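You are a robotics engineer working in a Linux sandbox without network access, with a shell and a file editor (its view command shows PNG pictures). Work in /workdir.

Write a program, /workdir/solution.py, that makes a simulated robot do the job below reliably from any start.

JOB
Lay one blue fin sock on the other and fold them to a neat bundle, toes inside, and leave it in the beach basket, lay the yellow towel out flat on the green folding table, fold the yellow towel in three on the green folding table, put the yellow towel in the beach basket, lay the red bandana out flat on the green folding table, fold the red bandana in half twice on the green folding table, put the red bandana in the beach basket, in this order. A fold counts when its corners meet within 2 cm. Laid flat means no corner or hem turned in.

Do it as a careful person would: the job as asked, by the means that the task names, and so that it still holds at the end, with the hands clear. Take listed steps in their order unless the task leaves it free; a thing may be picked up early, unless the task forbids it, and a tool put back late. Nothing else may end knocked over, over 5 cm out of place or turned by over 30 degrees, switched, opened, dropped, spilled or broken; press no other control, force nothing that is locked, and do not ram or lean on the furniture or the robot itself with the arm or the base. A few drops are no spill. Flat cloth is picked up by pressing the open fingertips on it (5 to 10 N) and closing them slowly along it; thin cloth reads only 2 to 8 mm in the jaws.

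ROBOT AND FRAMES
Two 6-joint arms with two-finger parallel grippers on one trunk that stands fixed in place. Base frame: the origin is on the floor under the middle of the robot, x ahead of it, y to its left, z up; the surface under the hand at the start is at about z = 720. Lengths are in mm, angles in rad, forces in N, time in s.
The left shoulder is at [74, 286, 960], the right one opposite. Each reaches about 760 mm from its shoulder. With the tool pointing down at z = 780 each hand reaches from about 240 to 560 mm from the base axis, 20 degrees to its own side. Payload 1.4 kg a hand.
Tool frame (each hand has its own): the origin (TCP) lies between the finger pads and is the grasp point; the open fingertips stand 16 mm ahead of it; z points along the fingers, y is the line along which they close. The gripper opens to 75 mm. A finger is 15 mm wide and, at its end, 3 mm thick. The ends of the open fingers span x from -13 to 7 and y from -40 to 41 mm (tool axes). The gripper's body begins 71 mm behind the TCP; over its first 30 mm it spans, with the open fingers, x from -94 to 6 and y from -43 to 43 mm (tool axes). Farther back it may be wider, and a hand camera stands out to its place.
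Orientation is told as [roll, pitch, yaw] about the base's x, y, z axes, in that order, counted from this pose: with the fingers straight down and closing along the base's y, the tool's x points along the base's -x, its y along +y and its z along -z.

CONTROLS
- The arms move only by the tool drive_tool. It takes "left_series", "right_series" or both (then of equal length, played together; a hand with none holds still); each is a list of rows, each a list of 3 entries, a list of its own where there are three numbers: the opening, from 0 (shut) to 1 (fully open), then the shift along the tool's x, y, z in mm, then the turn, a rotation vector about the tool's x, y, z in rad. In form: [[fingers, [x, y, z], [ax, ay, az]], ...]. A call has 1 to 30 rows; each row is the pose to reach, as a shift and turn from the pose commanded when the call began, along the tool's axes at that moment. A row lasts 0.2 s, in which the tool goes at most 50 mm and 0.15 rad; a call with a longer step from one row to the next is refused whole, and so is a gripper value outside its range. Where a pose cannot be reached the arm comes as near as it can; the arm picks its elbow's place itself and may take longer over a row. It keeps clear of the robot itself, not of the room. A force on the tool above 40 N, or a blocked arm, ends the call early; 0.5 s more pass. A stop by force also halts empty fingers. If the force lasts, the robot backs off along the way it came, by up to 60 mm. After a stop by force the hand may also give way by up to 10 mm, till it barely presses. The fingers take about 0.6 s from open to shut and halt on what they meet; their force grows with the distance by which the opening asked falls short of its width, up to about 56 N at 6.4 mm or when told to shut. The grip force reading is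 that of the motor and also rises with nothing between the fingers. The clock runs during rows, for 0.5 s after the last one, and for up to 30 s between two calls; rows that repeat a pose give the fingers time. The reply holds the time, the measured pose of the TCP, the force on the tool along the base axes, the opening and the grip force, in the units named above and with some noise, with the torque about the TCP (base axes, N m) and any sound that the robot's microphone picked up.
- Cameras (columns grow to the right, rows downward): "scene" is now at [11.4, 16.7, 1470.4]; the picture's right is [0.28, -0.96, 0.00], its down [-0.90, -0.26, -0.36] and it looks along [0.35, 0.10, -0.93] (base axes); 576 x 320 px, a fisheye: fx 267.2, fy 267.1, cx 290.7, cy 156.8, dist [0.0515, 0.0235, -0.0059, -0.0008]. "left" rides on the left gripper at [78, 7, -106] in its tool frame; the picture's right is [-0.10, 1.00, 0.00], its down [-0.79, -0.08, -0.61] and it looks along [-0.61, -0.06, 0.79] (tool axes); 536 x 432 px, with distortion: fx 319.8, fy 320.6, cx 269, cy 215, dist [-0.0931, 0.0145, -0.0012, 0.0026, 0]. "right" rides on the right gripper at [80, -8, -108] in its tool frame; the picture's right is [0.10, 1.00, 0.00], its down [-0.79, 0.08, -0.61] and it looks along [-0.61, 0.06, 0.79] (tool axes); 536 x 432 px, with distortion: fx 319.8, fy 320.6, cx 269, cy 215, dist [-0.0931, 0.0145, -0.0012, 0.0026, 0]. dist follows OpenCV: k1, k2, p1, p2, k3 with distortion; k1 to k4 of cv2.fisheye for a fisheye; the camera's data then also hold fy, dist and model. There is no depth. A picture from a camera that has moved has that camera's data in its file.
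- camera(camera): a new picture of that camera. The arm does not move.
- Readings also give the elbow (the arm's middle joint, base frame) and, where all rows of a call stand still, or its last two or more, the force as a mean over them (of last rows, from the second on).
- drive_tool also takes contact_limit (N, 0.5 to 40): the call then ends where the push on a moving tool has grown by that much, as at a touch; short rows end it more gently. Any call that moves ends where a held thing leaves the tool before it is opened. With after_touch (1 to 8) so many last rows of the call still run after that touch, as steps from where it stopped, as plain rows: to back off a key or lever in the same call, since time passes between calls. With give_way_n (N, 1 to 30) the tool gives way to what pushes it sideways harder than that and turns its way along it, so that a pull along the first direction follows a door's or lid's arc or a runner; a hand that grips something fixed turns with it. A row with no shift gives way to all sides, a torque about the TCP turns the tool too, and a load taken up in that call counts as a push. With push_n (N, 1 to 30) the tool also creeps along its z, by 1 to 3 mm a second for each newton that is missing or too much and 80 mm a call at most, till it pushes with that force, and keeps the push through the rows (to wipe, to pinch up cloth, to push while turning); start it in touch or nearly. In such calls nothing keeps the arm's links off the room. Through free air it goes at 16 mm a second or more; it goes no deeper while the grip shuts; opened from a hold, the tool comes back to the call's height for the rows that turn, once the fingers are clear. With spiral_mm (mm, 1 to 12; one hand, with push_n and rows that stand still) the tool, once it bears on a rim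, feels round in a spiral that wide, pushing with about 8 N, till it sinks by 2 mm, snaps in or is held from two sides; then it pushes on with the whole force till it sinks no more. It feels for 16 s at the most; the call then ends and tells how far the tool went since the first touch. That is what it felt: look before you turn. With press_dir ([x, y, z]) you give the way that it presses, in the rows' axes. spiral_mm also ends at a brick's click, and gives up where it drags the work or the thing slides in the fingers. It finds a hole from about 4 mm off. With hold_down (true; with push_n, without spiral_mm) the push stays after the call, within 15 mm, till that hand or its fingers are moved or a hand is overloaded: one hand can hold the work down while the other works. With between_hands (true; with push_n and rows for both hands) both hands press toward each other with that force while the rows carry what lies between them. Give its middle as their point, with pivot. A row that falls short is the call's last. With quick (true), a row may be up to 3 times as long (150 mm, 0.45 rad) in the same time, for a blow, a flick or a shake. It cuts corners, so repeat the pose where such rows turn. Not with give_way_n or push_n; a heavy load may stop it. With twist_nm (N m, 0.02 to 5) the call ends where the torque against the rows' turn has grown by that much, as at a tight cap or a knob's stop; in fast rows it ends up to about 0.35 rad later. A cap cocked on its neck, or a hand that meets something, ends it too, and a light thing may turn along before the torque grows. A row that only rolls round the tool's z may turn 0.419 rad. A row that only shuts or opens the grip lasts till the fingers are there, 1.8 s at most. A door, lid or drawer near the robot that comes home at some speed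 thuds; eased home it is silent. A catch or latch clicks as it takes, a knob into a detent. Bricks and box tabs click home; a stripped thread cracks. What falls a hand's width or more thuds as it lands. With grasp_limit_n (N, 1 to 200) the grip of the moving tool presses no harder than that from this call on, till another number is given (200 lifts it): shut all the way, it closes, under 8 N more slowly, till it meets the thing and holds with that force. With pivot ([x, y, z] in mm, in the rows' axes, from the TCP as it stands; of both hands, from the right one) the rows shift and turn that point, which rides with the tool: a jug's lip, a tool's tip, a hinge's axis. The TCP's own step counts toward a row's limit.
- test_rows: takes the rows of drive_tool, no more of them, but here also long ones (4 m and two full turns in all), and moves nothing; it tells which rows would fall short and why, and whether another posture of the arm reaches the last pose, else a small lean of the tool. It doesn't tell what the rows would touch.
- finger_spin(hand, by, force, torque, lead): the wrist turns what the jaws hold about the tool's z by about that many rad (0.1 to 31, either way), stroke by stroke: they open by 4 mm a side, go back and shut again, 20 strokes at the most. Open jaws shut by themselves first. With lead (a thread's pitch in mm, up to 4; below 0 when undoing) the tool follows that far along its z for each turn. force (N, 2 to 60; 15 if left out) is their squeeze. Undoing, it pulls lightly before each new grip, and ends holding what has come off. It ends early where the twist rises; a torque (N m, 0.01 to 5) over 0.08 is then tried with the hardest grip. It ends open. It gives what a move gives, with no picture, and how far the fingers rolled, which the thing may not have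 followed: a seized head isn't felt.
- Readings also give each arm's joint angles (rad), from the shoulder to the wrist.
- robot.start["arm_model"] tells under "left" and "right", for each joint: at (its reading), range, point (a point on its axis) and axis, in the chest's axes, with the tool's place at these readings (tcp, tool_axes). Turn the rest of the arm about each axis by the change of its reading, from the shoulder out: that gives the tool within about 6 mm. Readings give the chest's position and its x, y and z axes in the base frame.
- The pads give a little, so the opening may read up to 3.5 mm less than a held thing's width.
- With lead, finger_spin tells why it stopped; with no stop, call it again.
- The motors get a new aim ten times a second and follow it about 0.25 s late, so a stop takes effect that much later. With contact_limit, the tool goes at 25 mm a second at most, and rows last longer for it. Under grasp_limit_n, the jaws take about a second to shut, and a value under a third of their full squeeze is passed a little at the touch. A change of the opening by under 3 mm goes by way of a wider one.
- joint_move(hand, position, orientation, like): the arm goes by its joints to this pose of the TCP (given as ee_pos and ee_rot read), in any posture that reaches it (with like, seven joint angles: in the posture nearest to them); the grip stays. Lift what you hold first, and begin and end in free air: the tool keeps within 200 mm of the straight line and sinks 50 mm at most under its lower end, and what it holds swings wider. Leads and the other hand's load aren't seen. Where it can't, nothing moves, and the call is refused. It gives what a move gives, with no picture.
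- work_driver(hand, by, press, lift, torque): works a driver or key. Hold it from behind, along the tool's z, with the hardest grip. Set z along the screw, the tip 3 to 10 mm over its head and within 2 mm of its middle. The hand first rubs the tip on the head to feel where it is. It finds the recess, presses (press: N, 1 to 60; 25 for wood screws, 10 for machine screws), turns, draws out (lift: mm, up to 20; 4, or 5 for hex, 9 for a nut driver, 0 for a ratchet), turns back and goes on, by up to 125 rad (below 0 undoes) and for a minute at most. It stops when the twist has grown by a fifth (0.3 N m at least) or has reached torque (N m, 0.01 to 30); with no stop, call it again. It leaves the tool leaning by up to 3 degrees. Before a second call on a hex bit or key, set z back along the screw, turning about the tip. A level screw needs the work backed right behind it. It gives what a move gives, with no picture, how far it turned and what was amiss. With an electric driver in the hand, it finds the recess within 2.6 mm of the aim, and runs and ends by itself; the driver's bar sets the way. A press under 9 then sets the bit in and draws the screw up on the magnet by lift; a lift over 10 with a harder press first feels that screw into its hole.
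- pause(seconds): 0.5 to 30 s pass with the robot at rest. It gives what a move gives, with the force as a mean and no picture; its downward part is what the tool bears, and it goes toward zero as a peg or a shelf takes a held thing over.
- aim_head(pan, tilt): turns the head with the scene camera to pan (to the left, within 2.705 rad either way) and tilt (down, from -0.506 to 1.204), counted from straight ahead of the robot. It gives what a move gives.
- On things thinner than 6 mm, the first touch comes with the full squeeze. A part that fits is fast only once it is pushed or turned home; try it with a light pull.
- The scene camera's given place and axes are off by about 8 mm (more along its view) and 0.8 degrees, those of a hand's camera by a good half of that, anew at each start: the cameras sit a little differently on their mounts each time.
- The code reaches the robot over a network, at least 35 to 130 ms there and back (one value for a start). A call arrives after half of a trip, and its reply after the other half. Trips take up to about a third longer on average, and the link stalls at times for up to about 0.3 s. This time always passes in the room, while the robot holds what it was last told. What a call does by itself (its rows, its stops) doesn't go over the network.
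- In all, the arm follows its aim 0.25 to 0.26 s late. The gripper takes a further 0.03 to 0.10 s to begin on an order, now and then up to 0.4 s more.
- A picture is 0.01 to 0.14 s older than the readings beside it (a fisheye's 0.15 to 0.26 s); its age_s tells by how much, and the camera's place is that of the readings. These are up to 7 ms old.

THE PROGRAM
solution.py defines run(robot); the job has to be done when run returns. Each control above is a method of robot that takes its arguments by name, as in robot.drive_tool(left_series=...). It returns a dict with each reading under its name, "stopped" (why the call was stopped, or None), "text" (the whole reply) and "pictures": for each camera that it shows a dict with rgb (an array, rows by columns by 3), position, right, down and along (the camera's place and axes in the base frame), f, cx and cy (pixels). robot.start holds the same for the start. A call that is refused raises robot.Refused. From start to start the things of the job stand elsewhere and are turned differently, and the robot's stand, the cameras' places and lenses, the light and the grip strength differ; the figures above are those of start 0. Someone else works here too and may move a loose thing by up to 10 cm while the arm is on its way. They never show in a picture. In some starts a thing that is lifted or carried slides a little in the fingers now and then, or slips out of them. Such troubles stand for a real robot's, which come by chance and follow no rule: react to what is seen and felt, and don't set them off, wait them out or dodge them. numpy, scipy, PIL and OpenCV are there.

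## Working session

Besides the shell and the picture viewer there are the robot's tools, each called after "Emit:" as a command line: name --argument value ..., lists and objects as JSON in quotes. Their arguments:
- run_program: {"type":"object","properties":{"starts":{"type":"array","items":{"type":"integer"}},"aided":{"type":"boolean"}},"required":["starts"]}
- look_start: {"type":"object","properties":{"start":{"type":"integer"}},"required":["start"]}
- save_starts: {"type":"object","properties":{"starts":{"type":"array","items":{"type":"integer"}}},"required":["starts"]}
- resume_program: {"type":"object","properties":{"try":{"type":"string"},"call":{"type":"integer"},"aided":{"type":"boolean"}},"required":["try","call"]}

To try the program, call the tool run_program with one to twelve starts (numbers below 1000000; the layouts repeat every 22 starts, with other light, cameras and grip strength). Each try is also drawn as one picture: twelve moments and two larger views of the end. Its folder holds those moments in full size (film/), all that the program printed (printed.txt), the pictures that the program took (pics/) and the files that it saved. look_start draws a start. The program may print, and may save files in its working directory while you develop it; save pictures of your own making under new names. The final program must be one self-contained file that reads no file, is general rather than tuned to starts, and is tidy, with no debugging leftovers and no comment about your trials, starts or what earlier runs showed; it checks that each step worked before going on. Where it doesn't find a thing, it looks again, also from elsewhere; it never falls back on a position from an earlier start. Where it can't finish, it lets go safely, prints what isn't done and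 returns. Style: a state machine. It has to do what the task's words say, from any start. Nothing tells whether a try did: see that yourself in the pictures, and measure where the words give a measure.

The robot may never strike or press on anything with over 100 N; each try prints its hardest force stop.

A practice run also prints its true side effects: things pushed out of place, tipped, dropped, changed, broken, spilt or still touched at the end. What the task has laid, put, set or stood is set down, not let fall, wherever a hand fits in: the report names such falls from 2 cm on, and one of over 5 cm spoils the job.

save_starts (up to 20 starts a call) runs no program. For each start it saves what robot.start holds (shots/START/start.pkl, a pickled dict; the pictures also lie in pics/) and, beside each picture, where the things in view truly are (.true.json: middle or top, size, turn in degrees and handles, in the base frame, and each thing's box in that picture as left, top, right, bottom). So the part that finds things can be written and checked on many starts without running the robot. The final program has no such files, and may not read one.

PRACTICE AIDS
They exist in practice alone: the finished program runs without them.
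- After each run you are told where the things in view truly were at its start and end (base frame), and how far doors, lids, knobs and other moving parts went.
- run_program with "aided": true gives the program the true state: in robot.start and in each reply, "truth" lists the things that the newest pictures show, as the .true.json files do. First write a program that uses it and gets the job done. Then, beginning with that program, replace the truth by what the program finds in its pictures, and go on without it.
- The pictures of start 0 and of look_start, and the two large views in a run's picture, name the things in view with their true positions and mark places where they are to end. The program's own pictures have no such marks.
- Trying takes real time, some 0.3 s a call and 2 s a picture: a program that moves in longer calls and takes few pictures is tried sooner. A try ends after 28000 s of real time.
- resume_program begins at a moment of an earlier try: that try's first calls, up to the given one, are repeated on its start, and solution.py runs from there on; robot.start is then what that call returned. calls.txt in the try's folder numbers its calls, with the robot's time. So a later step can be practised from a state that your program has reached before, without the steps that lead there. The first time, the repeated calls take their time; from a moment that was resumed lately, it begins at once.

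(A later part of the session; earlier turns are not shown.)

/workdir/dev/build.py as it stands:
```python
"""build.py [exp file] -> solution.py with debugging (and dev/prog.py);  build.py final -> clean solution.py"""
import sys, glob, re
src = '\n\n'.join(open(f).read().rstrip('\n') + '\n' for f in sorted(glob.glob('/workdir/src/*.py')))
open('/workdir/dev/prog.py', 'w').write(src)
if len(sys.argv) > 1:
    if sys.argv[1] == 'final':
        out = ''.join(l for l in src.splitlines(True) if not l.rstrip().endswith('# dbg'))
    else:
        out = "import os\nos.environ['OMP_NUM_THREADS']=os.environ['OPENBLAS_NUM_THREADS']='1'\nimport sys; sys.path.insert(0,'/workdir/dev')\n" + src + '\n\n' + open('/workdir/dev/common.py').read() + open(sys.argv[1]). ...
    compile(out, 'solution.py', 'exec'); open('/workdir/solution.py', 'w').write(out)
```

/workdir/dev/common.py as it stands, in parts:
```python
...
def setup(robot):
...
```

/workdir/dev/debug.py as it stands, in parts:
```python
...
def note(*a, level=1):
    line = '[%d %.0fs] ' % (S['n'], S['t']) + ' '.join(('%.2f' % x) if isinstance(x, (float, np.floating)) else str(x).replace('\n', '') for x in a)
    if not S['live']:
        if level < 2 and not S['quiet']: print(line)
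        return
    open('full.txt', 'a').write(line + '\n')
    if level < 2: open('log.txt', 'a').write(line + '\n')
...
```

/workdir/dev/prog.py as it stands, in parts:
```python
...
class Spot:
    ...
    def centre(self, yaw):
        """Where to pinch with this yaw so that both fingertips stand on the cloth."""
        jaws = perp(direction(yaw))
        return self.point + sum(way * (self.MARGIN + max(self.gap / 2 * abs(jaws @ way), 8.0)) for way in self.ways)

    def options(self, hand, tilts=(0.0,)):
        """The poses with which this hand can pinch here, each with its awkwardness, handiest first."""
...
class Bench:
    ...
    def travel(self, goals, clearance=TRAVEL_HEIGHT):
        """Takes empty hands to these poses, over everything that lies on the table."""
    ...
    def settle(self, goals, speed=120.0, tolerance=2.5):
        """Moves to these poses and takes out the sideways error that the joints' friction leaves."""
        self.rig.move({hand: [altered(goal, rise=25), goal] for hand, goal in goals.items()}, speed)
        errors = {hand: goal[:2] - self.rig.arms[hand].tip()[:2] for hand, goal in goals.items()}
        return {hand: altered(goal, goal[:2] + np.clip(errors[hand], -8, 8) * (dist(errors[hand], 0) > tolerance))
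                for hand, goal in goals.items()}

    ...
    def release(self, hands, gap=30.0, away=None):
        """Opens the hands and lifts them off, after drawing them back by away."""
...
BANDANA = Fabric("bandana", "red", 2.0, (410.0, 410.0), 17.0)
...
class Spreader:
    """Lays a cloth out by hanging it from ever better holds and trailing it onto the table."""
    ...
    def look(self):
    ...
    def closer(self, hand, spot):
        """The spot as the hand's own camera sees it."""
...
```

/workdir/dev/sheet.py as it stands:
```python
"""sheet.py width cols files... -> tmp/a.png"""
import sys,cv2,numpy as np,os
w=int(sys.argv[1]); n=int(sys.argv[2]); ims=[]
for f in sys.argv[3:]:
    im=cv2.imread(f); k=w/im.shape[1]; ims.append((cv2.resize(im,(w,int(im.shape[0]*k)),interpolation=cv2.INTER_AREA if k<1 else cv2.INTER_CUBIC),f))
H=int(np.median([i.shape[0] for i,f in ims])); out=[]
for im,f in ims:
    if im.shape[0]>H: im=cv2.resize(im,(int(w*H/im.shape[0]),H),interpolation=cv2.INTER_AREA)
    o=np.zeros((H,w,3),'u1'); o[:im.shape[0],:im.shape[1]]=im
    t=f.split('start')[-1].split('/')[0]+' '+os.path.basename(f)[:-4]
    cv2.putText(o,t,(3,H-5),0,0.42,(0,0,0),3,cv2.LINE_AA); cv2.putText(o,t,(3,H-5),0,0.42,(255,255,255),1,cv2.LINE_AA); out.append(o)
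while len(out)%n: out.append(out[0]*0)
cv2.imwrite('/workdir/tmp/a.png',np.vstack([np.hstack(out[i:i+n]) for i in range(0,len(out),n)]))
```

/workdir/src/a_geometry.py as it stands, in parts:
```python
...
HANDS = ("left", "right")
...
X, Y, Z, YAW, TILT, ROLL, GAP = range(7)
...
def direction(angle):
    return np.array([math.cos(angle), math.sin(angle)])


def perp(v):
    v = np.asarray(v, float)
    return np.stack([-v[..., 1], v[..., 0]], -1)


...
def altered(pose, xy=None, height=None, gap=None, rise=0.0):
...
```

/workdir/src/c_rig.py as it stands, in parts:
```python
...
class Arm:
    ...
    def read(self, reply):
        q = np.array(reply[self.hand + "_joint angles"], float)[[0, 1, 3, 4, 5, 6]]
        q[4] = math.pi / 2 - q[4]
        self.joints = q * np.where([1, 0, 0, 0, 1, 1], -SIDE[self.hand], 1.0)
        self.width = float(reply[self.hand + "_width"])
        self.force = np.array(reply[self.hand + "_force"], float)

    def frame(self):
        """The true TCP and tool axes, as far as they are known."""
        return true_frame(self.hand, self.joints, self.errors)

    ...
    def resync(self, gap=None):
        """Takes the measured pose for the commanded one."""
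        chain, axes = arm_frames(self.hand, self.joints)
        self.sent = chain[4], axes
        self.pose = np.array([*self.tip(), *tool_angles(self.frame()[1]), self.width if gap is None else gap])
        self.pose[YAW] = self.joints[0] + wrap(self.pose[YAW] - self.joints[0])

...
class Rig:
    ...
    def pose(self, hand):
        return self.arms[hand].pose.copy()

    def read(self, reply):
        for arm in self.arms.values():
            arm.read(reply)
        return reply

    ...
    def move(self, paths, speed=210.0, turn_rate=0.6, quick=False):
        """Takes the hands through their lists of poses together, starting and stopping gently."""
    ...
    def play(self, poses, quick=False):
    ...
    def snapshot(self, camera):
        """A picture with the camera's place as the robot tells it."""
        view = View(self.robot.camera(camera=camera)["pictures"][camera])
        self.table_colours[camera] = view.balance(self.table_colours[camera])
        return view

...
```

```bash
cd /workdir && for s in 11 10 6 14 4 20; do echo == $s; grep -v -e pinch -e closer -e width -e anchor runs/008_start$s/log.txt | sed -E 's/.*(.{200})$/\1/' | W=200 dev/lg; done; python3 dev/sheet.py 400 4 runs/008_start{11,10,6,14,4,20}/dbg/*{towel,bandana}.jpg 2>/dev/null || python3 dev/sheet.py 400 4 $(ls runs/008_start*/dbg/* | grep -e towel -e bandana)
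```

```text
== 11
[19 35s] LOOK 0 open 0.26 flat False [0.03 0.03 0.04 0.25 0.09] [121 118 78 242]
[19 35s] single 0.40 left [256.14 351.57 1.38 0 ]
[25 49s] held [3.9 #3:19]
[28 56s] length 560.00 539
[35 70s] LOOK 1 open 0.52 flat False [0.48 0.05 0.03] [299 153 343 108]
[35 70s] pair 0.27 0.63 0.45 [[324  146.16 -1.57 0 ] [492.43 -211.22 -0.37 0 ]]
[44 82s] held [3.2 #2:71 3.9 #1:44]
[49 88s] taut 451.08 430.10 [2.8 #3:152 3.9 #1:43]
[51 90s] length 292.00 294
[60 104s] LOOK 2 open 0.66 flat False [0.14 0.23 0.03 0.06 0.29 0.03] [288 130 401 212]
[60 104s] pair 0.35 0.45 0.45 [[568.54 112.64 0.59 0.4 ] [392.25 -119.31 1.1  0 ]]
[69 120s] held [3.6 #2:39 0.1 #0:90]
[75 129s] LOOK 3 open 0.68 flat False [0.11 0.12 0.01 0.05 0.16 0.04] [284 131 397 184]
[75 129s] pair 0.33 0.44 0.44 [[586.77 129.68 0.68 0.5 ] [378.02 -168.01 1  0 ]]
[84 146s] held [6.1 #2:20 3.5 #1:61]
[87 151s] taut 384.51 360.95 [3.7 #2:16 3.5 #1:81]
[89 152s] length 280.00 279
[98 166s] LOOK 4 open 0.88 flat False [0.05 0.41 0.15 0.03 0.0 0.88] [436 209 445 283]
[98 166s] pair 0.99 1.03 0.45 [[293.04 197.41 -1.5  0 ] [322.77 -142.25 1.69 0 ]]
[106 181s] held [4.3 #2:7 4.2 #1:105]
[109 186s] taut 361.48 343.32 [4.2 #2:5 3.7 #1:95]
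[111 187s] length 272.00 270
[120 202s] LOOK 5 open 0.84 flat False [0.07 0.01 0.06 0.87 0.06] [449 197 447 281]
[120 202s] real 559.97
== 10
[19 44s] LOOK 0 open 0.26 flat False [0.01 0.03 0.02 0.03] [145 129 77 244]
[19 44s] single 0.28 left [370.97 355.08 0.78 0 ]
[25 52s] held [4.3 #2:97]
[28 58s] length 444.00 453
[35 72s] LOOK 1 open 0.36 flat False [0.34 0.03 0.03 0.02] [357 61 330 72]
[35 72s] pair 0.18 0.49 0.45 [[419.8  45.59 -1.03 0 ] [518.5  -74.13 1.79 0.4 ]]
[36 76s] TEXT [left hand out of reach approached as far as the arm can: row 11 row 11: the arm would meet the other arm; short by 26.0 mm and 0.035 rad]
[36 76s] SETBACK a move fell short: out of reach
[41 81s] LOOK 2 open 0.36 flat False [0.33 0.03 0.03 0.02] [357 61 330 72]
[41 81s] pair 0.17 0.48 0.45 [[419.79 45.37 -1.03 0 ] [518.02 -73.77 1.83 0.4 ]]
[42 84s] TEXT [left hand out of reach approached as far as the arm can: row 11 row 11: the arm would meet the other arm; short by 31.0 mm and 0.052 rad]
[42 84s] SETBACK a move fell short: out of reach
[47 90s] LOOK 3 open 0.36 flat False [0.35 0.03 0.03 0.02] [357 61 330 72]
[47 90s] pair 0.18 0.50 0.45 [[419.01 47.03 -1.02 0 ] [518.59 -74.32 1.79 0.4 ]]
[48 94s] TEXT [left hand out of reach approached as far as the arm can: row 11 row 11: the arm would meet the other arm; short by 27.0 mm and 0.052 rad]
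[48 94s] SETBACK a move fell short: out of reach
[49 95s] TEXT [right hand out of reach approached as far as the arm can: row 1 row 1: the arm would meet the other arm; short by 19.0 mm and 0.035 rad]
[49 95s] SETBACK a move fell short: out of reach
[54 100s] LOOK 5 open 0.36 flat False [0.32 0.03 0.03 0.02] [357 61 330 72]
[54 100s] real 270.40
== 6
[24 54s] LOOK 0 open 0.13 flat False [np.float320.02 np.float320.08 np.float320.06] [133 162 169 147]
[24 54s] single 0.33 left [626.16 270.98 0.04 0.4 ]
[32 64s] held [2.9 #1:48]
[35 69s] length 404.00 376
[42 82s] LOOK 1 open 0.29 flat False [np.float320.18 np.float320.13 np.float320.02 np.float320.02 np.float320.03 np.float320.79 np.float320.11] [38 383 289 123]
[42 82s] pair 0.47 0.94 0.43 [[293.95 278.67 -1.36 0 ] [355.8  137.76 1.78 0.4 ]]
arm would meet the other arm; short by 8.0 mm and 0.0 rad right hand out of reach approached as far as the arm can: row 2 row 2: the arm would meet the other arm; short by 16.0 mm and 0.0 rad]
[46 87s] SETBACK a move fell short: out of reach
[51 93s] LOOK 2 open 0.29 flat False [np.float320.18 np.float320.13 np.float320.02 np.float320.03 np.float320.77 np.float320.1] [38 383 289 123]
[51 93s] pair 0.48 0.92 0.45 [[293.84 278.56 -1.33 0 ] [353.56 140.76 1.82 0.4 ]]
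[55 98s] TEXT [right hand out of reach approached as far as the arm can: row 1 row 1: the arm would meet the other arm; short by 9.0 mm and 0.0 rad]
[55 98s] SETBACK a move fell short: out of reach
[60 104s] LOOK 3 open 0.29 flat False [np.float320.18 np.float320.13 np.float320.01 np.float320.03 np.float320.81 np.float320.1] [38 383 289 123]
[60 104s] pair 0.50 0.96 0.45 [[294.36 278.75 -1.37 0 ] [353.54 140.9  1.83 0.4 ]]
[64 109s] TEXT [right hand out of reach approached as far as the arm can: row 2 row 2: the arm would meet the other arm; short by 22.0 mm and 0.0 rad]
[64 109s] SETBACK a move fell short: out of reach
[65 110s] TEXT [left hand out of reach approached as far as the arm can: row 1 row 1: the arm would meet the other arm; short by 13.0 mm and 0.0 rad]
[65 110s] SETBACK a move fell short: out of reach
[70 116s] LOOK 5 open 0.29 flat False [np.float320.18 np.float320.14 np.float320.02 np.float320.03 np.float320.78 np.float320.1] [38 383 289 123]
[70 116s] real 332.83
== 14
[24 59s] LOOK 0 open 0.15 flat False [np.float320.03 np.float320.84] [150 159 186 130]
[24 59s] single 0.99 left [500.63 201.37 -0.7 0 ]
[32 70s] held [2.5 #1:12]
[35 75s] length 516.00 531
[42 88s] LOOK 1 open 0.36 flat False [np.float320.47 np.float320.05 np.float320.07 np.float320.05] [282 196 315 199]
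[42 88s] pair 0.41 0.62 0.45 [[390.3  -56.97 -1.27 0.1 ] [557.94 -130.78 0.47 0.3 ]]
[52 101s] held [2.2 #2:73 2.2 #3:22]
[56 108s] taut 237.06 215.35 [2.2 #0:81 2.2 #3:38]
[58 109s] length 348.00 363
[60 116s] TEXT ["left hand out of reach approached as far as the arm can: row 22 row 22: the arm would meet the robots body; short by 9.0 mm and 0.0 rad"]
[60 116s] SETBACK a move fell short: out of reach
[61 117s] TEXT ["left hand out of reach approached as far as the arm can: row 2 row 2: the arm would meet the robots body; short by 3.0 mm and 0.035 rad"]
[hand][i] for i in part] for hand in poses} quick | | File "solution.py" line 609 in play | raise Setbackf"a move fell short: {trouble}" | <run_path>.Setback: a move fell short: out of reach | 
[61 117s] real 370.23
== 4
[24 60s] LOOK 0 open 0.15 flat False [np.float320.21 np.float320.05 np.float320.02 np.float320.12 np.float320.08] [139 169 211 109]
[24 60s] single 0.40 left [602.42 377.93 0.98 0.4 ]
[31 70s] held [2.7 #0:96]
[34 76s] length 484.00 438
[41 89s] LOOK 1 open 0.33 flat False [np.float320.7 np.float320.09 np.float320.49 np.float320.14 np.float320.15] [237 46 307 74]
[41 89s] pair 0.42 0.85 0.64 [[418.9  213.87 1.2  0 ] [402.63 -89.26 1.77 0 ]]
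[50 106s] held [0.1 #2:76 0.1 #1:73]
[56 115s] LOOK 2 open 0.33 flat False [np.float320.74 np.float320.09 np.float320.86 np.float320.28 np.float320.16] [224 38 290 79]
[56 115s] pair 0.64 0.89 1.01 [[430.11 207.14 1.06 0 ] [415.99 -85.05 1.93 0 ]]
[65 132s] held [0.0 #2:77 0.0 #1:73]
[71 141s] LOOK 3 open 0.32 flat False [np.float320.71 np.float320.06 np.float320.73 np.float320.2 np.float320.16] [217 33 279 79]
[71 141s] pair 0.52 0.86 0.88 [[441.53 201.77 1.03 0 ] [427.82 -83.29 1.97 0 ]]
[80 158s] held [1.8 #2:26 0.0 #1:72]
[86 177s] LOOK 4 open 0.29 flat False [np.float320.62 np.float320.09 np.float320.12 np.float320.07 np.float320.15] [204 33 289 80]
[86 177s] pair 0.21 0.77 0.40 [[331.53 149.79 -1.8  0 ] [435.81 -80.18 1.92 0 ]]
[95 194s] held [2.2 #3:110 0.0 #1:69]
[101 203s] LOOK 5 open 0.32 flat False [np.float320.8 np.float320.06 np.float320.04 np.float320.19 np.float320.17] [203 36 276 75]
[101 203s] real 551.53
== 20
[24 68s] LOOK 0 open 0.23 flat False [np.float320.08 np.float320.42 np.float320.2 np.float320.15] [152 156 195 174]
[24 68s] single 0.57 left [618.4 372.35 -0.01 0.4 ]
[32 79s] held [1.9 #3:13]
[35 84s] length 500.00 528
[42 97s] LOOK 1 open 0.36 flat False [np.float320.73 np.float320.07] [258 256 352 180]
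[42 97s] pair 0.56 0.88 0.45 [[409.03 -91.72 -0.93 0.3 ] [552.96 -186.7  0.43 0.2 ]]
[51 109s] held [2.0 #0:134 2.1 #1:13]
[53 113s] taut 179.93 166.19 [2.0 #1:160 2.1 #1:16]
[55 114s] length 424.00 418
[56 116s] SETBACK a part of the way is out of reach
[62 127s] LOOK 2 open 0.40 flat False [np.float320.59 np.float320.03 np.float320.02 np.float320.64] [209 214 203 199]
[62 127s] pair 0.43 0.79 0.45 [[517.69 78.2  -2.07 0 ] [516.11 -77.48 -0.59 0.1 ]]
[71 144s] held [0.0 #2:80 2.2 #1:13]
[77 153s] LOOK 3 open 0.44 flat False [np.float320.55 np.float320.03 np.float320.55] [209 238 218 198]
[77 153s] pair 0.47 0.70 0.45 [[504.24 97.21 0.97 0 ] [492.45 -78.26 -0.58 0 ]]
[86 169s] held [0.0 #2:94 2.0 #1:15]
[92 177s] LOOK 4 open 0.47 flat False [np.float320.57 np.float320.03 np.float320.56] [209 274 242 196]
[92 177s] pair 0.56 0.71 0.45 [[506.59 127.37 0.85 0 ] [461.94 -86.67 -0.91 0 ]]
[101 188s] held [1.7 #2:99 2.4 #1:15]
[104 192s] taut 247.82 223.10 [1.7 #2:95 2.4 #1:16]
[106 193s] length 360.00 350
[115 207s] LOOK 5 open 0.76 flat False [np.float320.66 np.float320.04 np.float320.29] [362 403 215 330]
[115 207s] real 582.82
```

View /workdir/tmp/a.png

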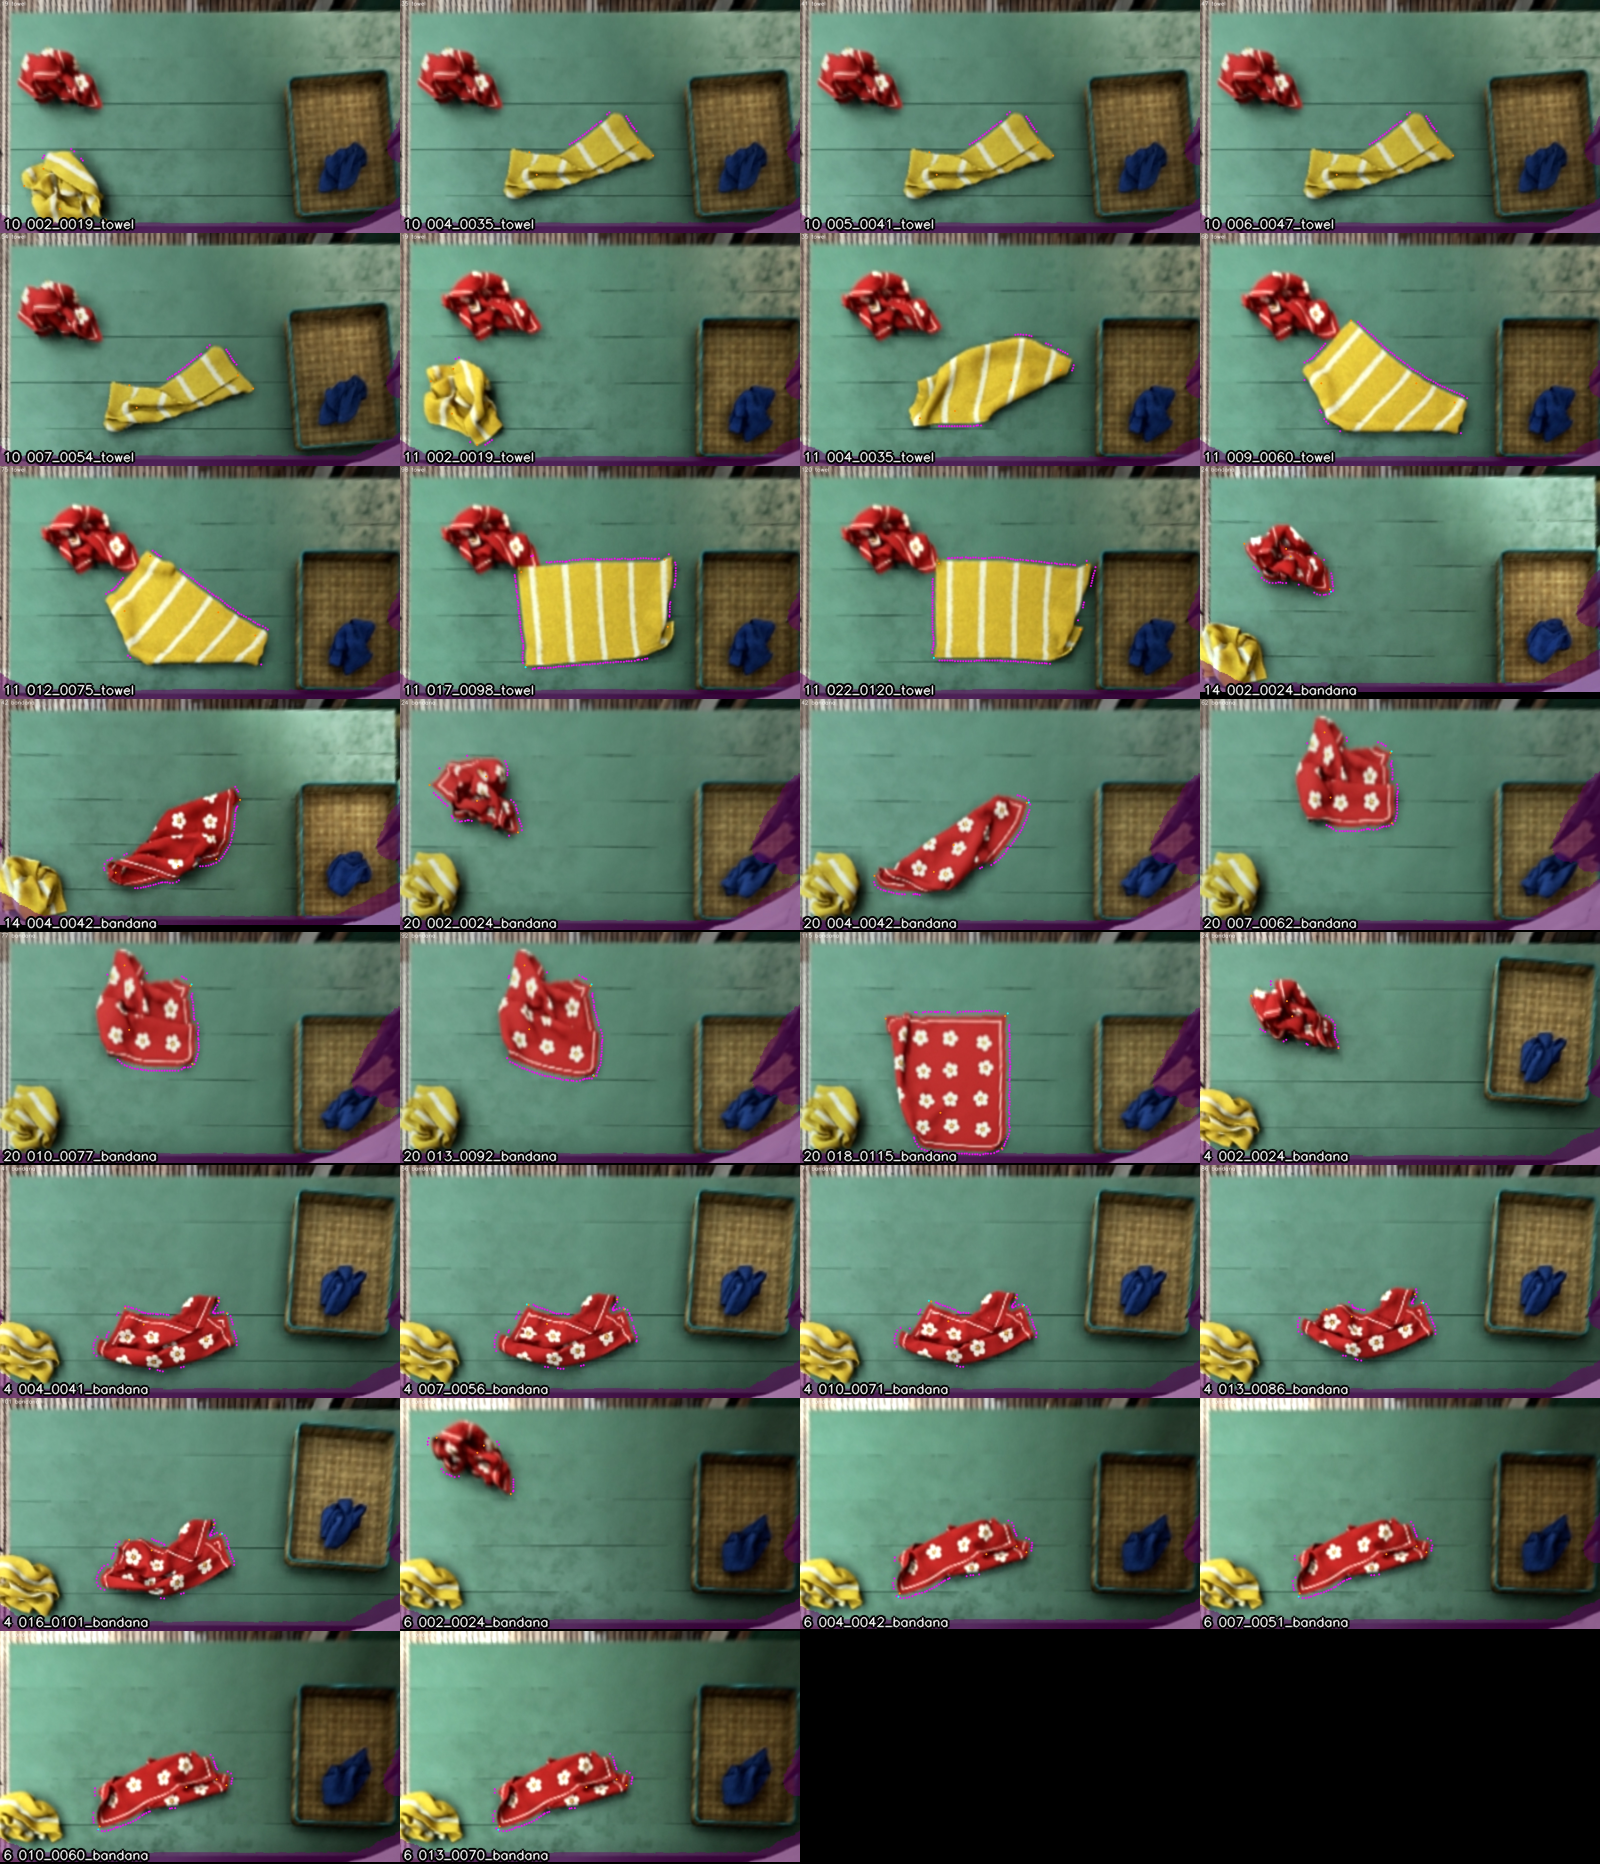

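```bash
cd /workdir && for s in 11 4 20; do echo == $s; grep -e pinch -e width -e held runs/008_start$s/log.txt | grep -v SETB| W=200 dev/lg | paste - - - | sed 's/\[[0-9]* [0-9]*s\]//g; s/left/L/g; s/right/R/g'; done; grep -A14 '^\[44 ' runs/008_start4/full.txt | W=150 dev/lg | tail -16; grep -B3 "robot's body" runs/008_start14/full.txt | W=150 dev/lg; python3 dev/sheet.py 260 6 $(ls runs/008_start{4,20}/dbg/* | grep -e close -e end)
```

```text
== 11
 pinch {L: [264 350 725] [-1.8 1  12 ] -3}	 width {L: 7.7}	 held [3.9 #3:19]
 pinch {L: [328 145 724] [-0.2 -0.4 6.9] -5 R: [489 -205 726] [-2.5 -0.8 6.4] -13}	 width {L: 3.4 R: 3.9}	 held [3.2 #2:71 3.9 #1:44]
 pinch {L: [573 110 725] [-2.4 1  5.9] -15 R: [392 -118 727] [-1.1 -0.2 6.9] -9}	 width {L: 7.4 R: 0.1}	 held [3.6 #2:39 0.1 #0:90]
 pinch {L: [590 127 726] [-1.4 0.9 4.4] -12 R: [377 -168 724] [-1.7 -1.9 8.6] -10}	 width {L: 7.1 R: 3.5}	 held [6.1 #2:20 3.5 #1:61]
 pinch {L: [299 193 724] [-0.7 -0.8 8.5] -4 R: [325 -141 723] [-2.4 -0.4 10.4] -8}	 width {L: 6.5 R: 8.3}	 held [4.3 #2:7 4.2 #1:105]
== 4
 pinch {L: [591 374 726] [-0.6 -0.1 5.3] -12}	 width {L: 2.7}	 held [2.7 #0:96]
 pinch {L: [417 206 721] [-1.5 0.5 9.6] -11 R: [406 -87 720] [-1.2 -0.9 7.1] -15}	 width {L: 0.1 R: 0.1}	 held [0.1 #2:76 0.1 #1:73]
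 pinch {L: [428 201 721] [-2  0.5 6.7] -11 R: [418 -82 720] [-2.1 -1.1 7.2] -17}	 width {L: 0.0 R: 0.0}	 held [0.0 #2:77 0.0 #1:73]
 pinch {L: [438 195 721] [-1  -0.1 4.1] -9 R: [429 -80 720] [-1.4 -1  7.6] -16}	 width {L: 1.8 R: 0.0}	 held [1.8 #2:26 0.0 #1:72]
 pinch {L: [333 149 723] [-1.3 1.2 6.4] -6 R: [438 -77 721] [-1.5 -0.9 5.8] -14}	 width {L: 8.4 R: 0.0}	 held [2.2 #3:110 0.0 #1:69]
== 20
 pinch {L: [625 370 721] [-2.2 -0.6 3.3] -17}	 width {L: 1.9}	 held [1.9 #3:13]
 pinch {L: [413 -98 723] [-0.8 1  5.9] -16 R: [556 -179 722] [-2.6 -0.6 5.3] -18}	 width {L: 2.0 R: 2.1}	 held [2.0 #0:134 2.1 #1:13]
 pinch {L: [521 77 721] [-1.7 0.5 4.5] -16 R: [520 -73 723] [0.1 -0.1 5.8] -17}	 width {L: 0.0 R: 2.0}	 held [0.0 #2:80 2.2 #1:13]
 pinch {L: [505 96 720] [-2.2 1.3 6.5] -18 R: [492 -73 722] [-0.5 -2  6.1] -16}	 width {L: 0.0 R: 2.0}	 held [0.0 #2:94 2.0 #1:15]
 pinch {L: [510 127 721] [-1.4 1.4 6 ] -17 R: [463 -84 721] [0.2 -0.6 4.4] -14}	 width {L: 1.7 R: 2.4}	 held [1.7 #2:99 2.4 #1:15]
[44 92s] closer right [427.73 -97.51] [2.48 3.06]
[45 94s] l [416.4 205.92 736 1.2 0 -0 36 ] off [1 1 3] F [1 1.1 0.2] w 36.30
[45 94s] r [405.11 -86.19 736 1.77 0 -0 36 ] off [1 -0 4] F [-0.1 -0.2 0.9] w 35.50
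[46 95s] l [416.4 205.92 714 1.2 0 -0 36 ] off [1 0 8] F [-1.5 1.1 5.7] w 36.30
[46 95s] r [405.11 -86.19 714 1.77 0 -0 36 ] off [1 0 6] F [-0.6 0.3 4.1] w 35.60
[47 96s] l [416.4 205.92 711.6 1.2 0 -0 36 ] off [1 0 10] F [-1.5 -0.1 5.4] w 36.30
[47 96s] r [405.11 -86.19 708 1.77 0 -0 36 ] off [0 1 12] F [-0.3 -1.7 6.3] w 35.50
[48 97s] l [416.4 205.92 708.72 1.2 0 -0 36 ] off [1 0 13] F [-1.5 0.5 9.6] w 36.30
[48 97s] r [405.11 -86.19 705.44 1.77 0 -0 36 ] off [1 -0 14] F [-1.2 -0.9 7.1] w 35.50
[48 97s] pinch {left: [417 206 721] [-1.5 0.5 9.6] -11 right: [406 -87 720] [-1.2 -0.9 7.1] -15}
[49 104s] l [416.4 205.92 708.72 1.2 0 -0 0 ] off [-0 -0 12] F [-1.8 0.8 7.2] w 0.10
[49 104s] r [405.11 -86.19 705.44 1.77 0 -0 0 ] off [-1 -1 14] F [-2 0.1 7.4] w 0.10
[49 104s] width {left: 0.1 right: 0.1}
[50 106s] l [416.4 205.92 790 1.2 0 -0 0 ] off [-1 -1 -4] F [1 0.3 -0.9] w 0.10
[50 106s] r [405.11 -86.19 790 1.77 0 -0 0 ] off [-2 -4 -5] F [-2.6 -1.1 0.1] w 0.10
[58 109s] length 348.00 363
[59 111s] l [720 106.18 1088 -2.14 -0.21 1.08 0 ] off [-5 -5 -3] F [1 -0.1 0.4] w 2.20
[59 111s] r [720 -106.18 1088 -0.69 0.88 0.86 0 ] off [-4 3 -2] F [-1.7 -0.5 -0.6] w 2.20
[60 116s] TEXT ["left hand out of reach approached as far as the arm can: row 22 row 22: the arm would meet the robots body; short by 9.0 mm and 0.0 r
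[60 116s] l [252 106.18 726 -2.42 0.1 0 0 ] off [15 -9 8] F [0.1 -1.2 0.6] w 2.50
[60 116s] r [252 -106.18 726 -0.69 0.26 -0.4 0 ] off [6 9 2] F [0.2 0.9 2.5] w 2.20
[60 116s] SETBACK a move fell short: out of reach
[61 117s] TEXT ["left hand out of reach approached as far as the arm can: row 2 row 2: the arm would meet the robots body; short by 3.0 mm and 0.035 r
```

View /workdir/tmp/a.png

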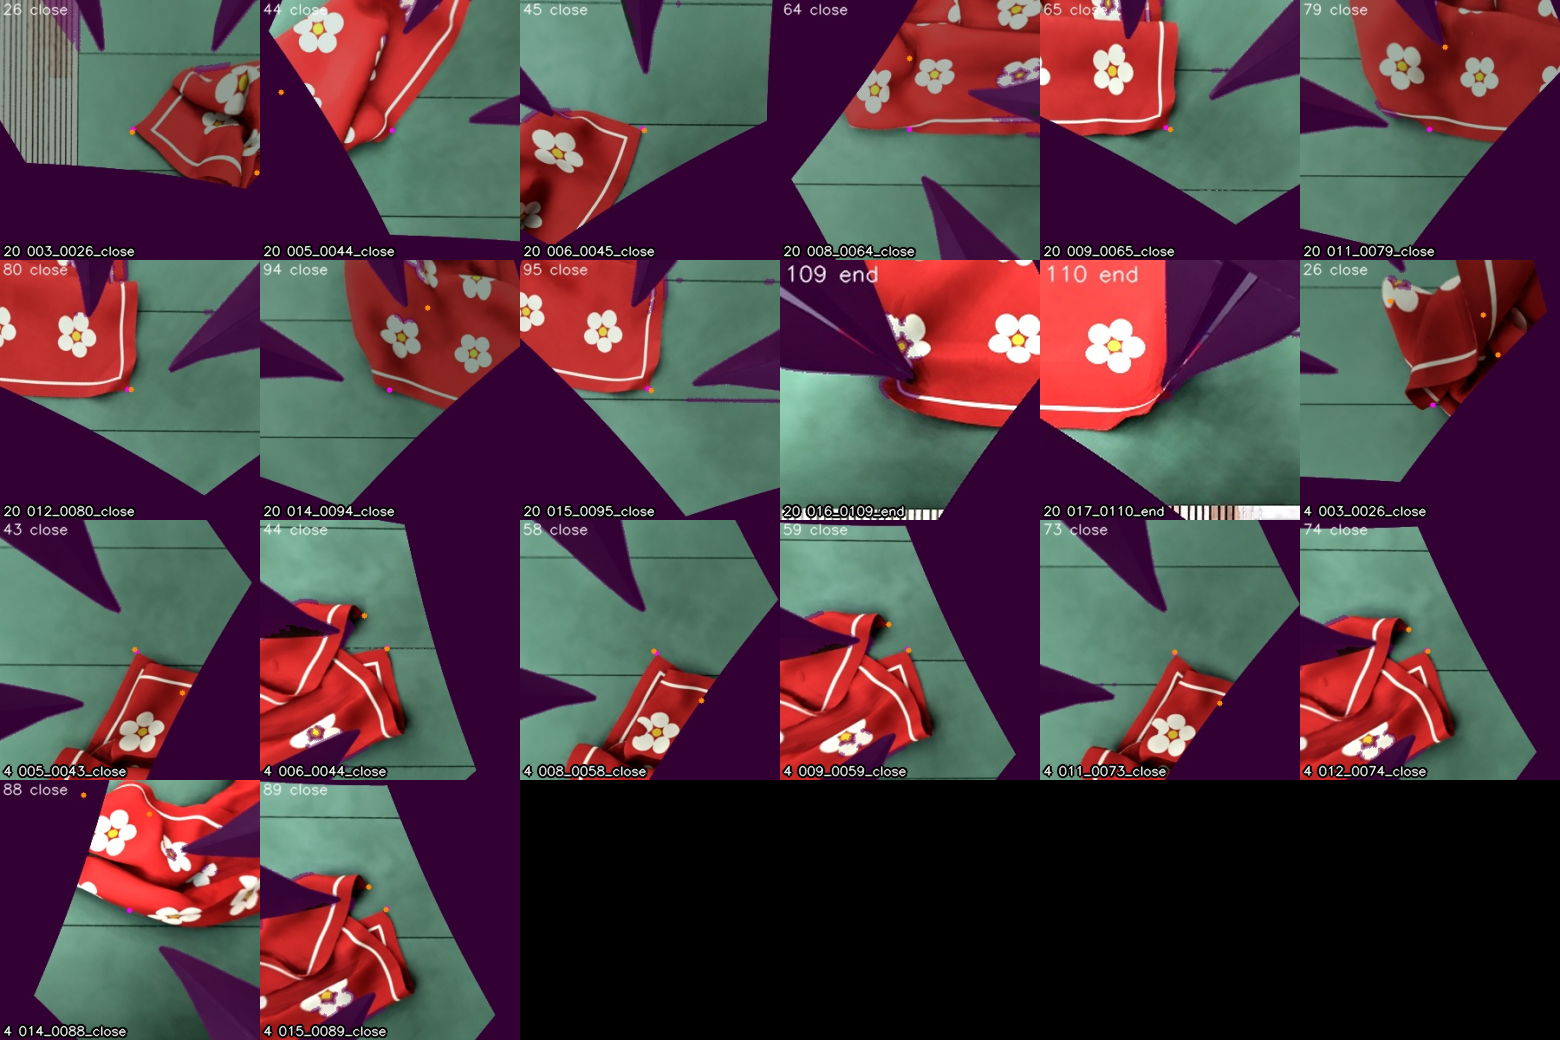

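```bash
cd /workdir && cat > dev/exp4.py <<'E'
def experiment(robot):
    b=setup(robot); rig=b.rig; sp=Spreader(b,BANDANA)
    rng=np.random.default_rng(1)
    V=[(r,m,f) for f in (1,) for m in (5,-8) for r in (0.08,0,-0.08)]*3
    for it,(roll,margin,fast) in enumerate(V):
        if it%2==0: s=sp.look()
        poses={}
        for h,wish in (('left',(640,rng.uniform(20,110))),('right',(rng.uniform(280,400),-150))):
            i=s.tree.query(wish)[1]; spot=s.spot((i,0,None)); spot.MARGIN=margin; spot.slack=0.55
            p=spot.options(h)[0][1]; poses[h]=(spot,p)
        b.travel({h:altered(p,height=75,gap=70) for h,(_,p) in poses.items()},clearance=70)
        P={}
        for h,(spot,p) in poses.items():
            p=altered(p,sp.closer(h,spot).centre(p[YAW])); p[ROLL]=roll*np.sign(perp(direction(p[YAW]))@spot.ways[0]); P[h]=p
        Q=b.settle({h:altered(p,height=16) for h,p in P.items()})
        Q={h:altered(p,height=-8) for h,p in Q.items()}
        for _ in range(3):
            rig.move(Q,speed=50); lack={h:7-rig.arms[h].force[2] for h in Q}
            if max(lack.values())<1.5: break
            Q={h:altered(p,rise=-np.clip(1.6*lack[h],-2,6)) for h,p in Q.items()}
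        low={h:(rig.arms[h].frame()[1][2,1]*np.sign(rig.arms[h].frame()[1][:2,1]@poses[h][0].ways[0])*36).round(1) for h in Q}
        F={h:rig.arms[h].force[2] for h in Q}; t=debug.S['t']
        rig.play({h:[altered(rig.pose(h),gap=g,rise=-0.3*(k+1)) for k,g in enumerate((30,24,18,12,6,0))] for h in Q})
        w={h:rig.arms[h].width for h in Q}; t=debug.S['t']-t
        rig.move({h:altered(p,height=25,gap=0) for h,p in P.items()},speed=100)
        note('TRIAL',roll,margin,'t',t,[(h[0],'outer lower by',low[h],'F',F[h],'w',w[h],rig.arms[h].width) for h in Q])
        if it<6:
            for h in Q: rig.snapshot(h)
        rig.move({h:altered(p,height=4,gap=0) for h,p in P.items()},speed=100); b.release(HANDS)
E
python3 dev/build.py dev/exp4.py; sed -n '112,116p' runs/008_start20/calls.txt | cut -c1-100
```

```text
112 203.8 s drive_tool
113 206.2 s drive_tool
114 207.3 s pause
115 207.3 s camera
```

Emit:
resume_program --try "008_start20" --call 114 --aided true

```text
start 20: the program ran to its end; ended at 228 s after 20 calls; force stops 0; side effects: none; picture: runs/009_start20/film.png
truly, at the start (base frame, mm): beach basket top [400.0, -550.0, 724.0], turned -90.0 degrees; blue fin sock middle [380.0, -74.0, 723.0], its own corners (two of the hem, then the upper outer ends) [[229.0, 34.0, 726.0], [343.0, -149.0, 722.0], [566.0, -133.0, 723.0], [556.0, -58.0, 726.0]], the middle of its top edge [359.0, -53.0, 722.0], 100% lying open; blue fin sock middle [375.0, -250.0, 723.0], its own corners (two of the hem, then the upper outer ends) [[254.0, -109.0, 726.0], [320.0, -315.0, 722.0], [541.0, -353.0, 723.0], [549.0, -278.0, 726.0]], the middle of its top edge [359.0, -225.0, 722.0], 100% lying open; yellow towel middle [291.0, 246.0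, 741.0], its own corners [[247.0, 288.0, 723.0], [345.0, 362.0, 723.0], [383.0, 293.0, 732.0], [153.0, 191.0, 731.0]], 28% lying open; green folding table top [500.0, -140.0, 720.0], turned -90.0 degrees; red bandana middle [570.0, 242.0, 742.0], its own corners [[569.0, 250.0, 721.0], [473.0, 127.0, 724.0], [643.0, 222.0, 728.0], [616.0, 394.0, 725.0]], 23% lying open
truly, at the end (base frame, mm): blue fin sock middle [326.0, -563.0, 763.0], its own corners (two of the hem, then the upper outer ends) [[369.0, -522.0, 763.0], [273.0, -542.0, 757.0], [368.0, -604.0, 747.0], [387.0, -560.0, 770.0]], the middle of its top edge [322.0, -538.0, 776.0], 36% lying open; yellow towel middle [299.0, 380.0, 749.0], its own corners [[207.0, 420.0, 727.0], [287.0, 496.0, 715.0], [332.0, 442.0, 741.0], [215.0, 338.0, 725.0]], 20% lying open; green folding table top [500.0, -140.0, 720.0], turned -90.0 degrees; red bandana middle [426.0, 47.0, 724.0], its own corners [[621.0, -144.0, 725.0], [220.0, -127.0, 721.0], [328.0, 60.0, 722.0], [616.0, 229.0, 730.0]], 78% lying open; beach basket middle [400.0, -550.0, 740.0], turned -90.0 degrees
```

```bash
cd /workdir && W=400 dev/lg runs/009_start20/log.txt; tail -12 runs/009_start20/full.txt | W=130 dev/lg
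```

```text
[2 209s] anchor left True [0.15 0.3 0.2 ]
[3 210s] anchor right True [-0.86 -0.72 -1.27]
[8 214s] closer left [626.93 62.34] [-3.5 -0.07]
[9 214s] closer right [393.75 -143.92] [0.02 6.5 ]
[15 223s] TRIAL 0.08 5 t 2.90 [l outer lower by 1.7 F 5.2 w 0.0 0.0 r outer lower by 2.8 F 6.1 w 0.1 0.1]
[20 228s] Traceback most recent call last: | File "solution.py" line 1383 in run | try: experimentrobot | | File "solution.py" line 1395 in experiment | p=spot.optionsh[0][1]; poses[h]=spotp | | IndexError: list index out of range | 
[20 228s] real 431.37
[14 222s] r [395.86 -114.52 707.64 -0.09 0 0.08 0 ] off [1 -0 12] F [0.3 -0.2 6.6] w 0.10
[15 223s] l [602.93 60.38 745 -0.96 0.6 -0.08 0 ] off [-2 -0 -8] F [0 0.8 -0.6] w 0.00
[15 223s] r [395.86 -114.52 745 -0.09 0 0.08 0 ] off [-2 -1 -5] F [-0.8 -0.2 -0.6] w 0.10
[15 223s] TRIAL 0.08 5 t 2.90 [l outer lower by 1.7 F 5.2 w 0.0 0.0 r outer lower by 2.8 F 6.1 w 0.1 0.1]
[18 224s] l [602.93 60.38 724 -0.96 0.6 -0.08 0 ] off [-0 -1 4] F [0.4 0.4 0.9] w 0.00
[18 224s] r [395.86 -114.52 724 -0.09 0 0.08 0 ] off [1 1 2] F [0.3 0.5 1.3] w 0.10
[19 226s] l [602.93 60.38 724 -0.96 0.6 -0.08 30 ] off [1 0 3] F [0.6 -0.9 -0.2] w 29.90
[19 226s] r [395.86 -114.52 724 -0.09 0 0.08 30.1 ] off [1 1 0] F [-0.1 -0.2 -0.2] w 29.80
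[20 228s] l [602.93 60.38 799 -0.96 0.6 -0.08 30 ] off [-0 -0 -5] F [-3.8 1.3 0.2] w 29.90
[20 228s] r [395.86 -114.52 799 -0.09 0 0.08 30.1 ] off [-1 -1 -4] F [0.6 -0.4 -1 ] w 29.80
[20 228s] Traceback most recent call last: | File "solution.py" line 1383 in run | try: experimentrobot | | File "solution.py" lin
[20 228s] real 431.37
```

```bash
cd /workdir && python3 dev/sheet.py 536 2 $(ls runs/009_start20/pics/*.png | tail -4)
```

```text
(no output)
```

View /workdir/tmp/a.png

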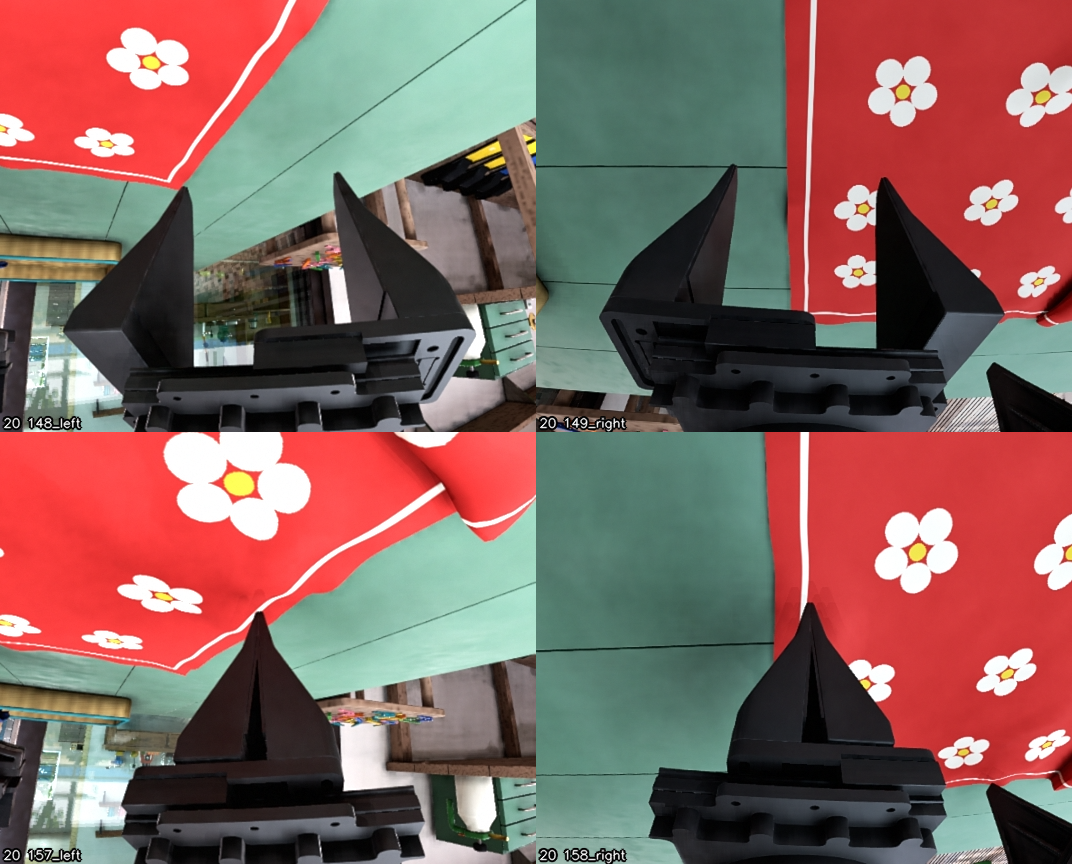

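```bash
cd /workdir && cat > dev/exp4.py <<'E'
def experiment(robot):
    b=setup(robot); rig=b.rig; sp=Spreader(b,BANDANA)
    rng=np.random.default_rng(1)
    V=[(70,5,'slow',7),(70,5,'fast',7),(50,5,'slow',7),(50,5,'fast',7),(50,-10,'slow',7),(50,-10,'fast',7),(36,5,'slow',7),(36,-8,'slow',7),(36,5,'push',8),(50,5,'push',8),(36,5,'slow',13),(70,-15,'fast',7)]
    for it,(gap,margin,mode,force) in enumerate(V):
      try:
        s=sp.look()
        poses={}
        for h,wish in (('left',(190,rng.uniform(30,70))),('right',(rng.uniform(400,500),-150))):
            i=s.tree.query(wish)[1]; spot=s.spot((i,0,None)); spot.MARGIN=margin; spot.gap=gap
            p=spot.options(h)[0][1]; poses[h]=(spot,p)
        b.travel({h:altered(p,height=60) for h,(_,p) in poses.items()},clearance=70)
        P={h:altered(p,sp.closer(h,spot).centre(p[YAW])) for h,(spot,p) in poses.items()}
        Q=b.settle({h:altered(p,height=16) for h,p in P.items()})
        Q={h:altered(p,height=-8 if mode!='push' else -2) for h,p in Q.items()}
        for _ in range(4):
            rig.move(Q,speed=50); lack={h:force-rig.arms[h].force[2] for h in Q}
            if max(lack.values())<1.5 or mode=='push': break
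            Q={h:altered(p,rise=-np.clip(1.6*lack[h],-2,6)) for h,p in Q.items()}
        low={h:(rig.arms[h].frame()[1][2,1]*np.sign(rig.arms[h].frame()[1][:2,1]@poses[h][0].ways[0])*gap).round(1) for h in Q}
        F={h:rig.arms[h].force[2] for h in Q}; t=debug.S['t']
        if mode=='fast': rig.play({h:[altered(rig.pose(h),gap=gap*(5-k)/6,rise=-0.3*(k+1)) for k in range(6)] for h in Q})
        if mode=='slow':
            for k in range(4):
                rig.play({h:[altered(rig.pose(h),gap=gap*(3-k)/4)] for h in Q})
                if it in (0,4,6): rig.snapshot('right')
        if mode=='push':
            for h in Q:
                rig.read(robot.drive_tool(**{h+'_series':[[gap/75*min(1,(9-k)/6),[0,0,0],[0,0,0]] for k in range(10)]},push_n=force)); rig.arms[h].resync(0); rig.arms[h].anchored=False; F[h]=rig.arms[h].force[2]
        w={h:rig.arms[h].width for h in Q}; t=debug.S['t']-t
        rig.move({h:altered(p,height=30,gap=0) for h,p in P.items()},speed=100)
        note('TRIAL',gap,margin,mode,'t',t,[(h[0],'lower',low[h],'F',F[h],'w',w[h],rig.arms[h].width) for h in Q])
      except Setback as e: note('SETBACK',e)
      rig.move({h:altered(p,height=4,gap=0) for h,p in P.items()},speed=100); b.release(HANDS)
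E
python3 dev/build.py dev/exp4.py
```

```text
(no output)
```

Emit:
resume_program --try "008_start20" --call 114 --aided true

```text
start 20: the program ran to its end; ended at 555 s after 211 calls; force stops 1, the hardest at 40 N; side effects: none; picture: runs/010_start20/film.png
truly, at the start (base frame, mm): beach basket top [400.0, -550.0, 724.0], turned -90.0 degrees; blue fin sock middle [380.0, -74.0, 723.0], its own corners (two of the hem, then the upper outer ends) [[229.0, 34.0, 726.0], [343.0, -149.0, 722.0], [566.0, -133.0, 723.0], [556.0, -58.0, 726.0]], the middle of its top edge [359.0, -53.0, 722.0], 100% lying open; blue fin sock middle [375.0, -250.0, 723.0], its own corners (two of the hem, then the upper outer ends) [[254.0, -109.0, 726.0], [320.0, -315.0, 722.0], [541.0, -353.0, 723.0], [549.0, -278.0, 726.0]], the middle of its top edge [359.0, -225.0, 722.0], 100% lying open; yellow towel middle [291.0, 246.0, 741.0], its own corners [[247.0, 288.0, 723.0], [345.0, 362.0, 723.0], [383.0, 293.0, 732.0], [153.0, 191.0, 731.0]], 28% lying open; green folding table top [500.0, -140.0, 720.0], turned -90.0 degrees; red bandana middle [570.0, 242.0, 742.0], its own corners [[569.0, 250.0, 721.0], [473.0, 127.0, 724.0], [643.0, 222.0, 728.0], [616.0, 394.0, 725.0]], 23% lying open
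truly, at the end (base frame, mm): beach basket top [400.0, -550.0, 724.0], turned -90.0 degrees; blue fin sock middle [340.0, -548.0, 738.0], its own corners (two of the hem, then the upper outer ends) [[349.0, -552.0, 730.0], [291.0, -507.0, 745.0], [355.0, -586.0, 725.0], [372.0, -539.0, 728.0]], the middle of its top edge [345.0, -550.0, 743.0], 34% lying open; blue fin sock middle [326.0, -563.0, 763.0], its own corners (two of the hem, then the upper outer ends) [[369.0, -522.0, 763.0], [273.0, -542.0, 757.0], [368.0, -604.0, 747.0], [387.0, -560.0, 770.0]], the middle of its top edge [322.0, -538.0, 776.0], 36% lying open; yellow towel middle [299.0, 380.0, 749.0], its own corners [[207.0, 420.0, 727.0], [287.0, 496.0, 715.0], [332.0, 442.0, 741.0], [215.0, 338.0, 725.0]], 20% lying open; green folding table top [500.0, -140.0, 720.0], turned -90.0 degrees; red bandana middle [371.0, 4.0, 728.0], its own corners [[465.0, -222.0, 721.0], [219.0, -119.0, 721.0], [298.0, 69.0, 732.0], [547.0, 143.0, 741.0]], 55% lying open; beach basket middle [400.0, -550.0, 740.0], turned -90.0 degrees
```

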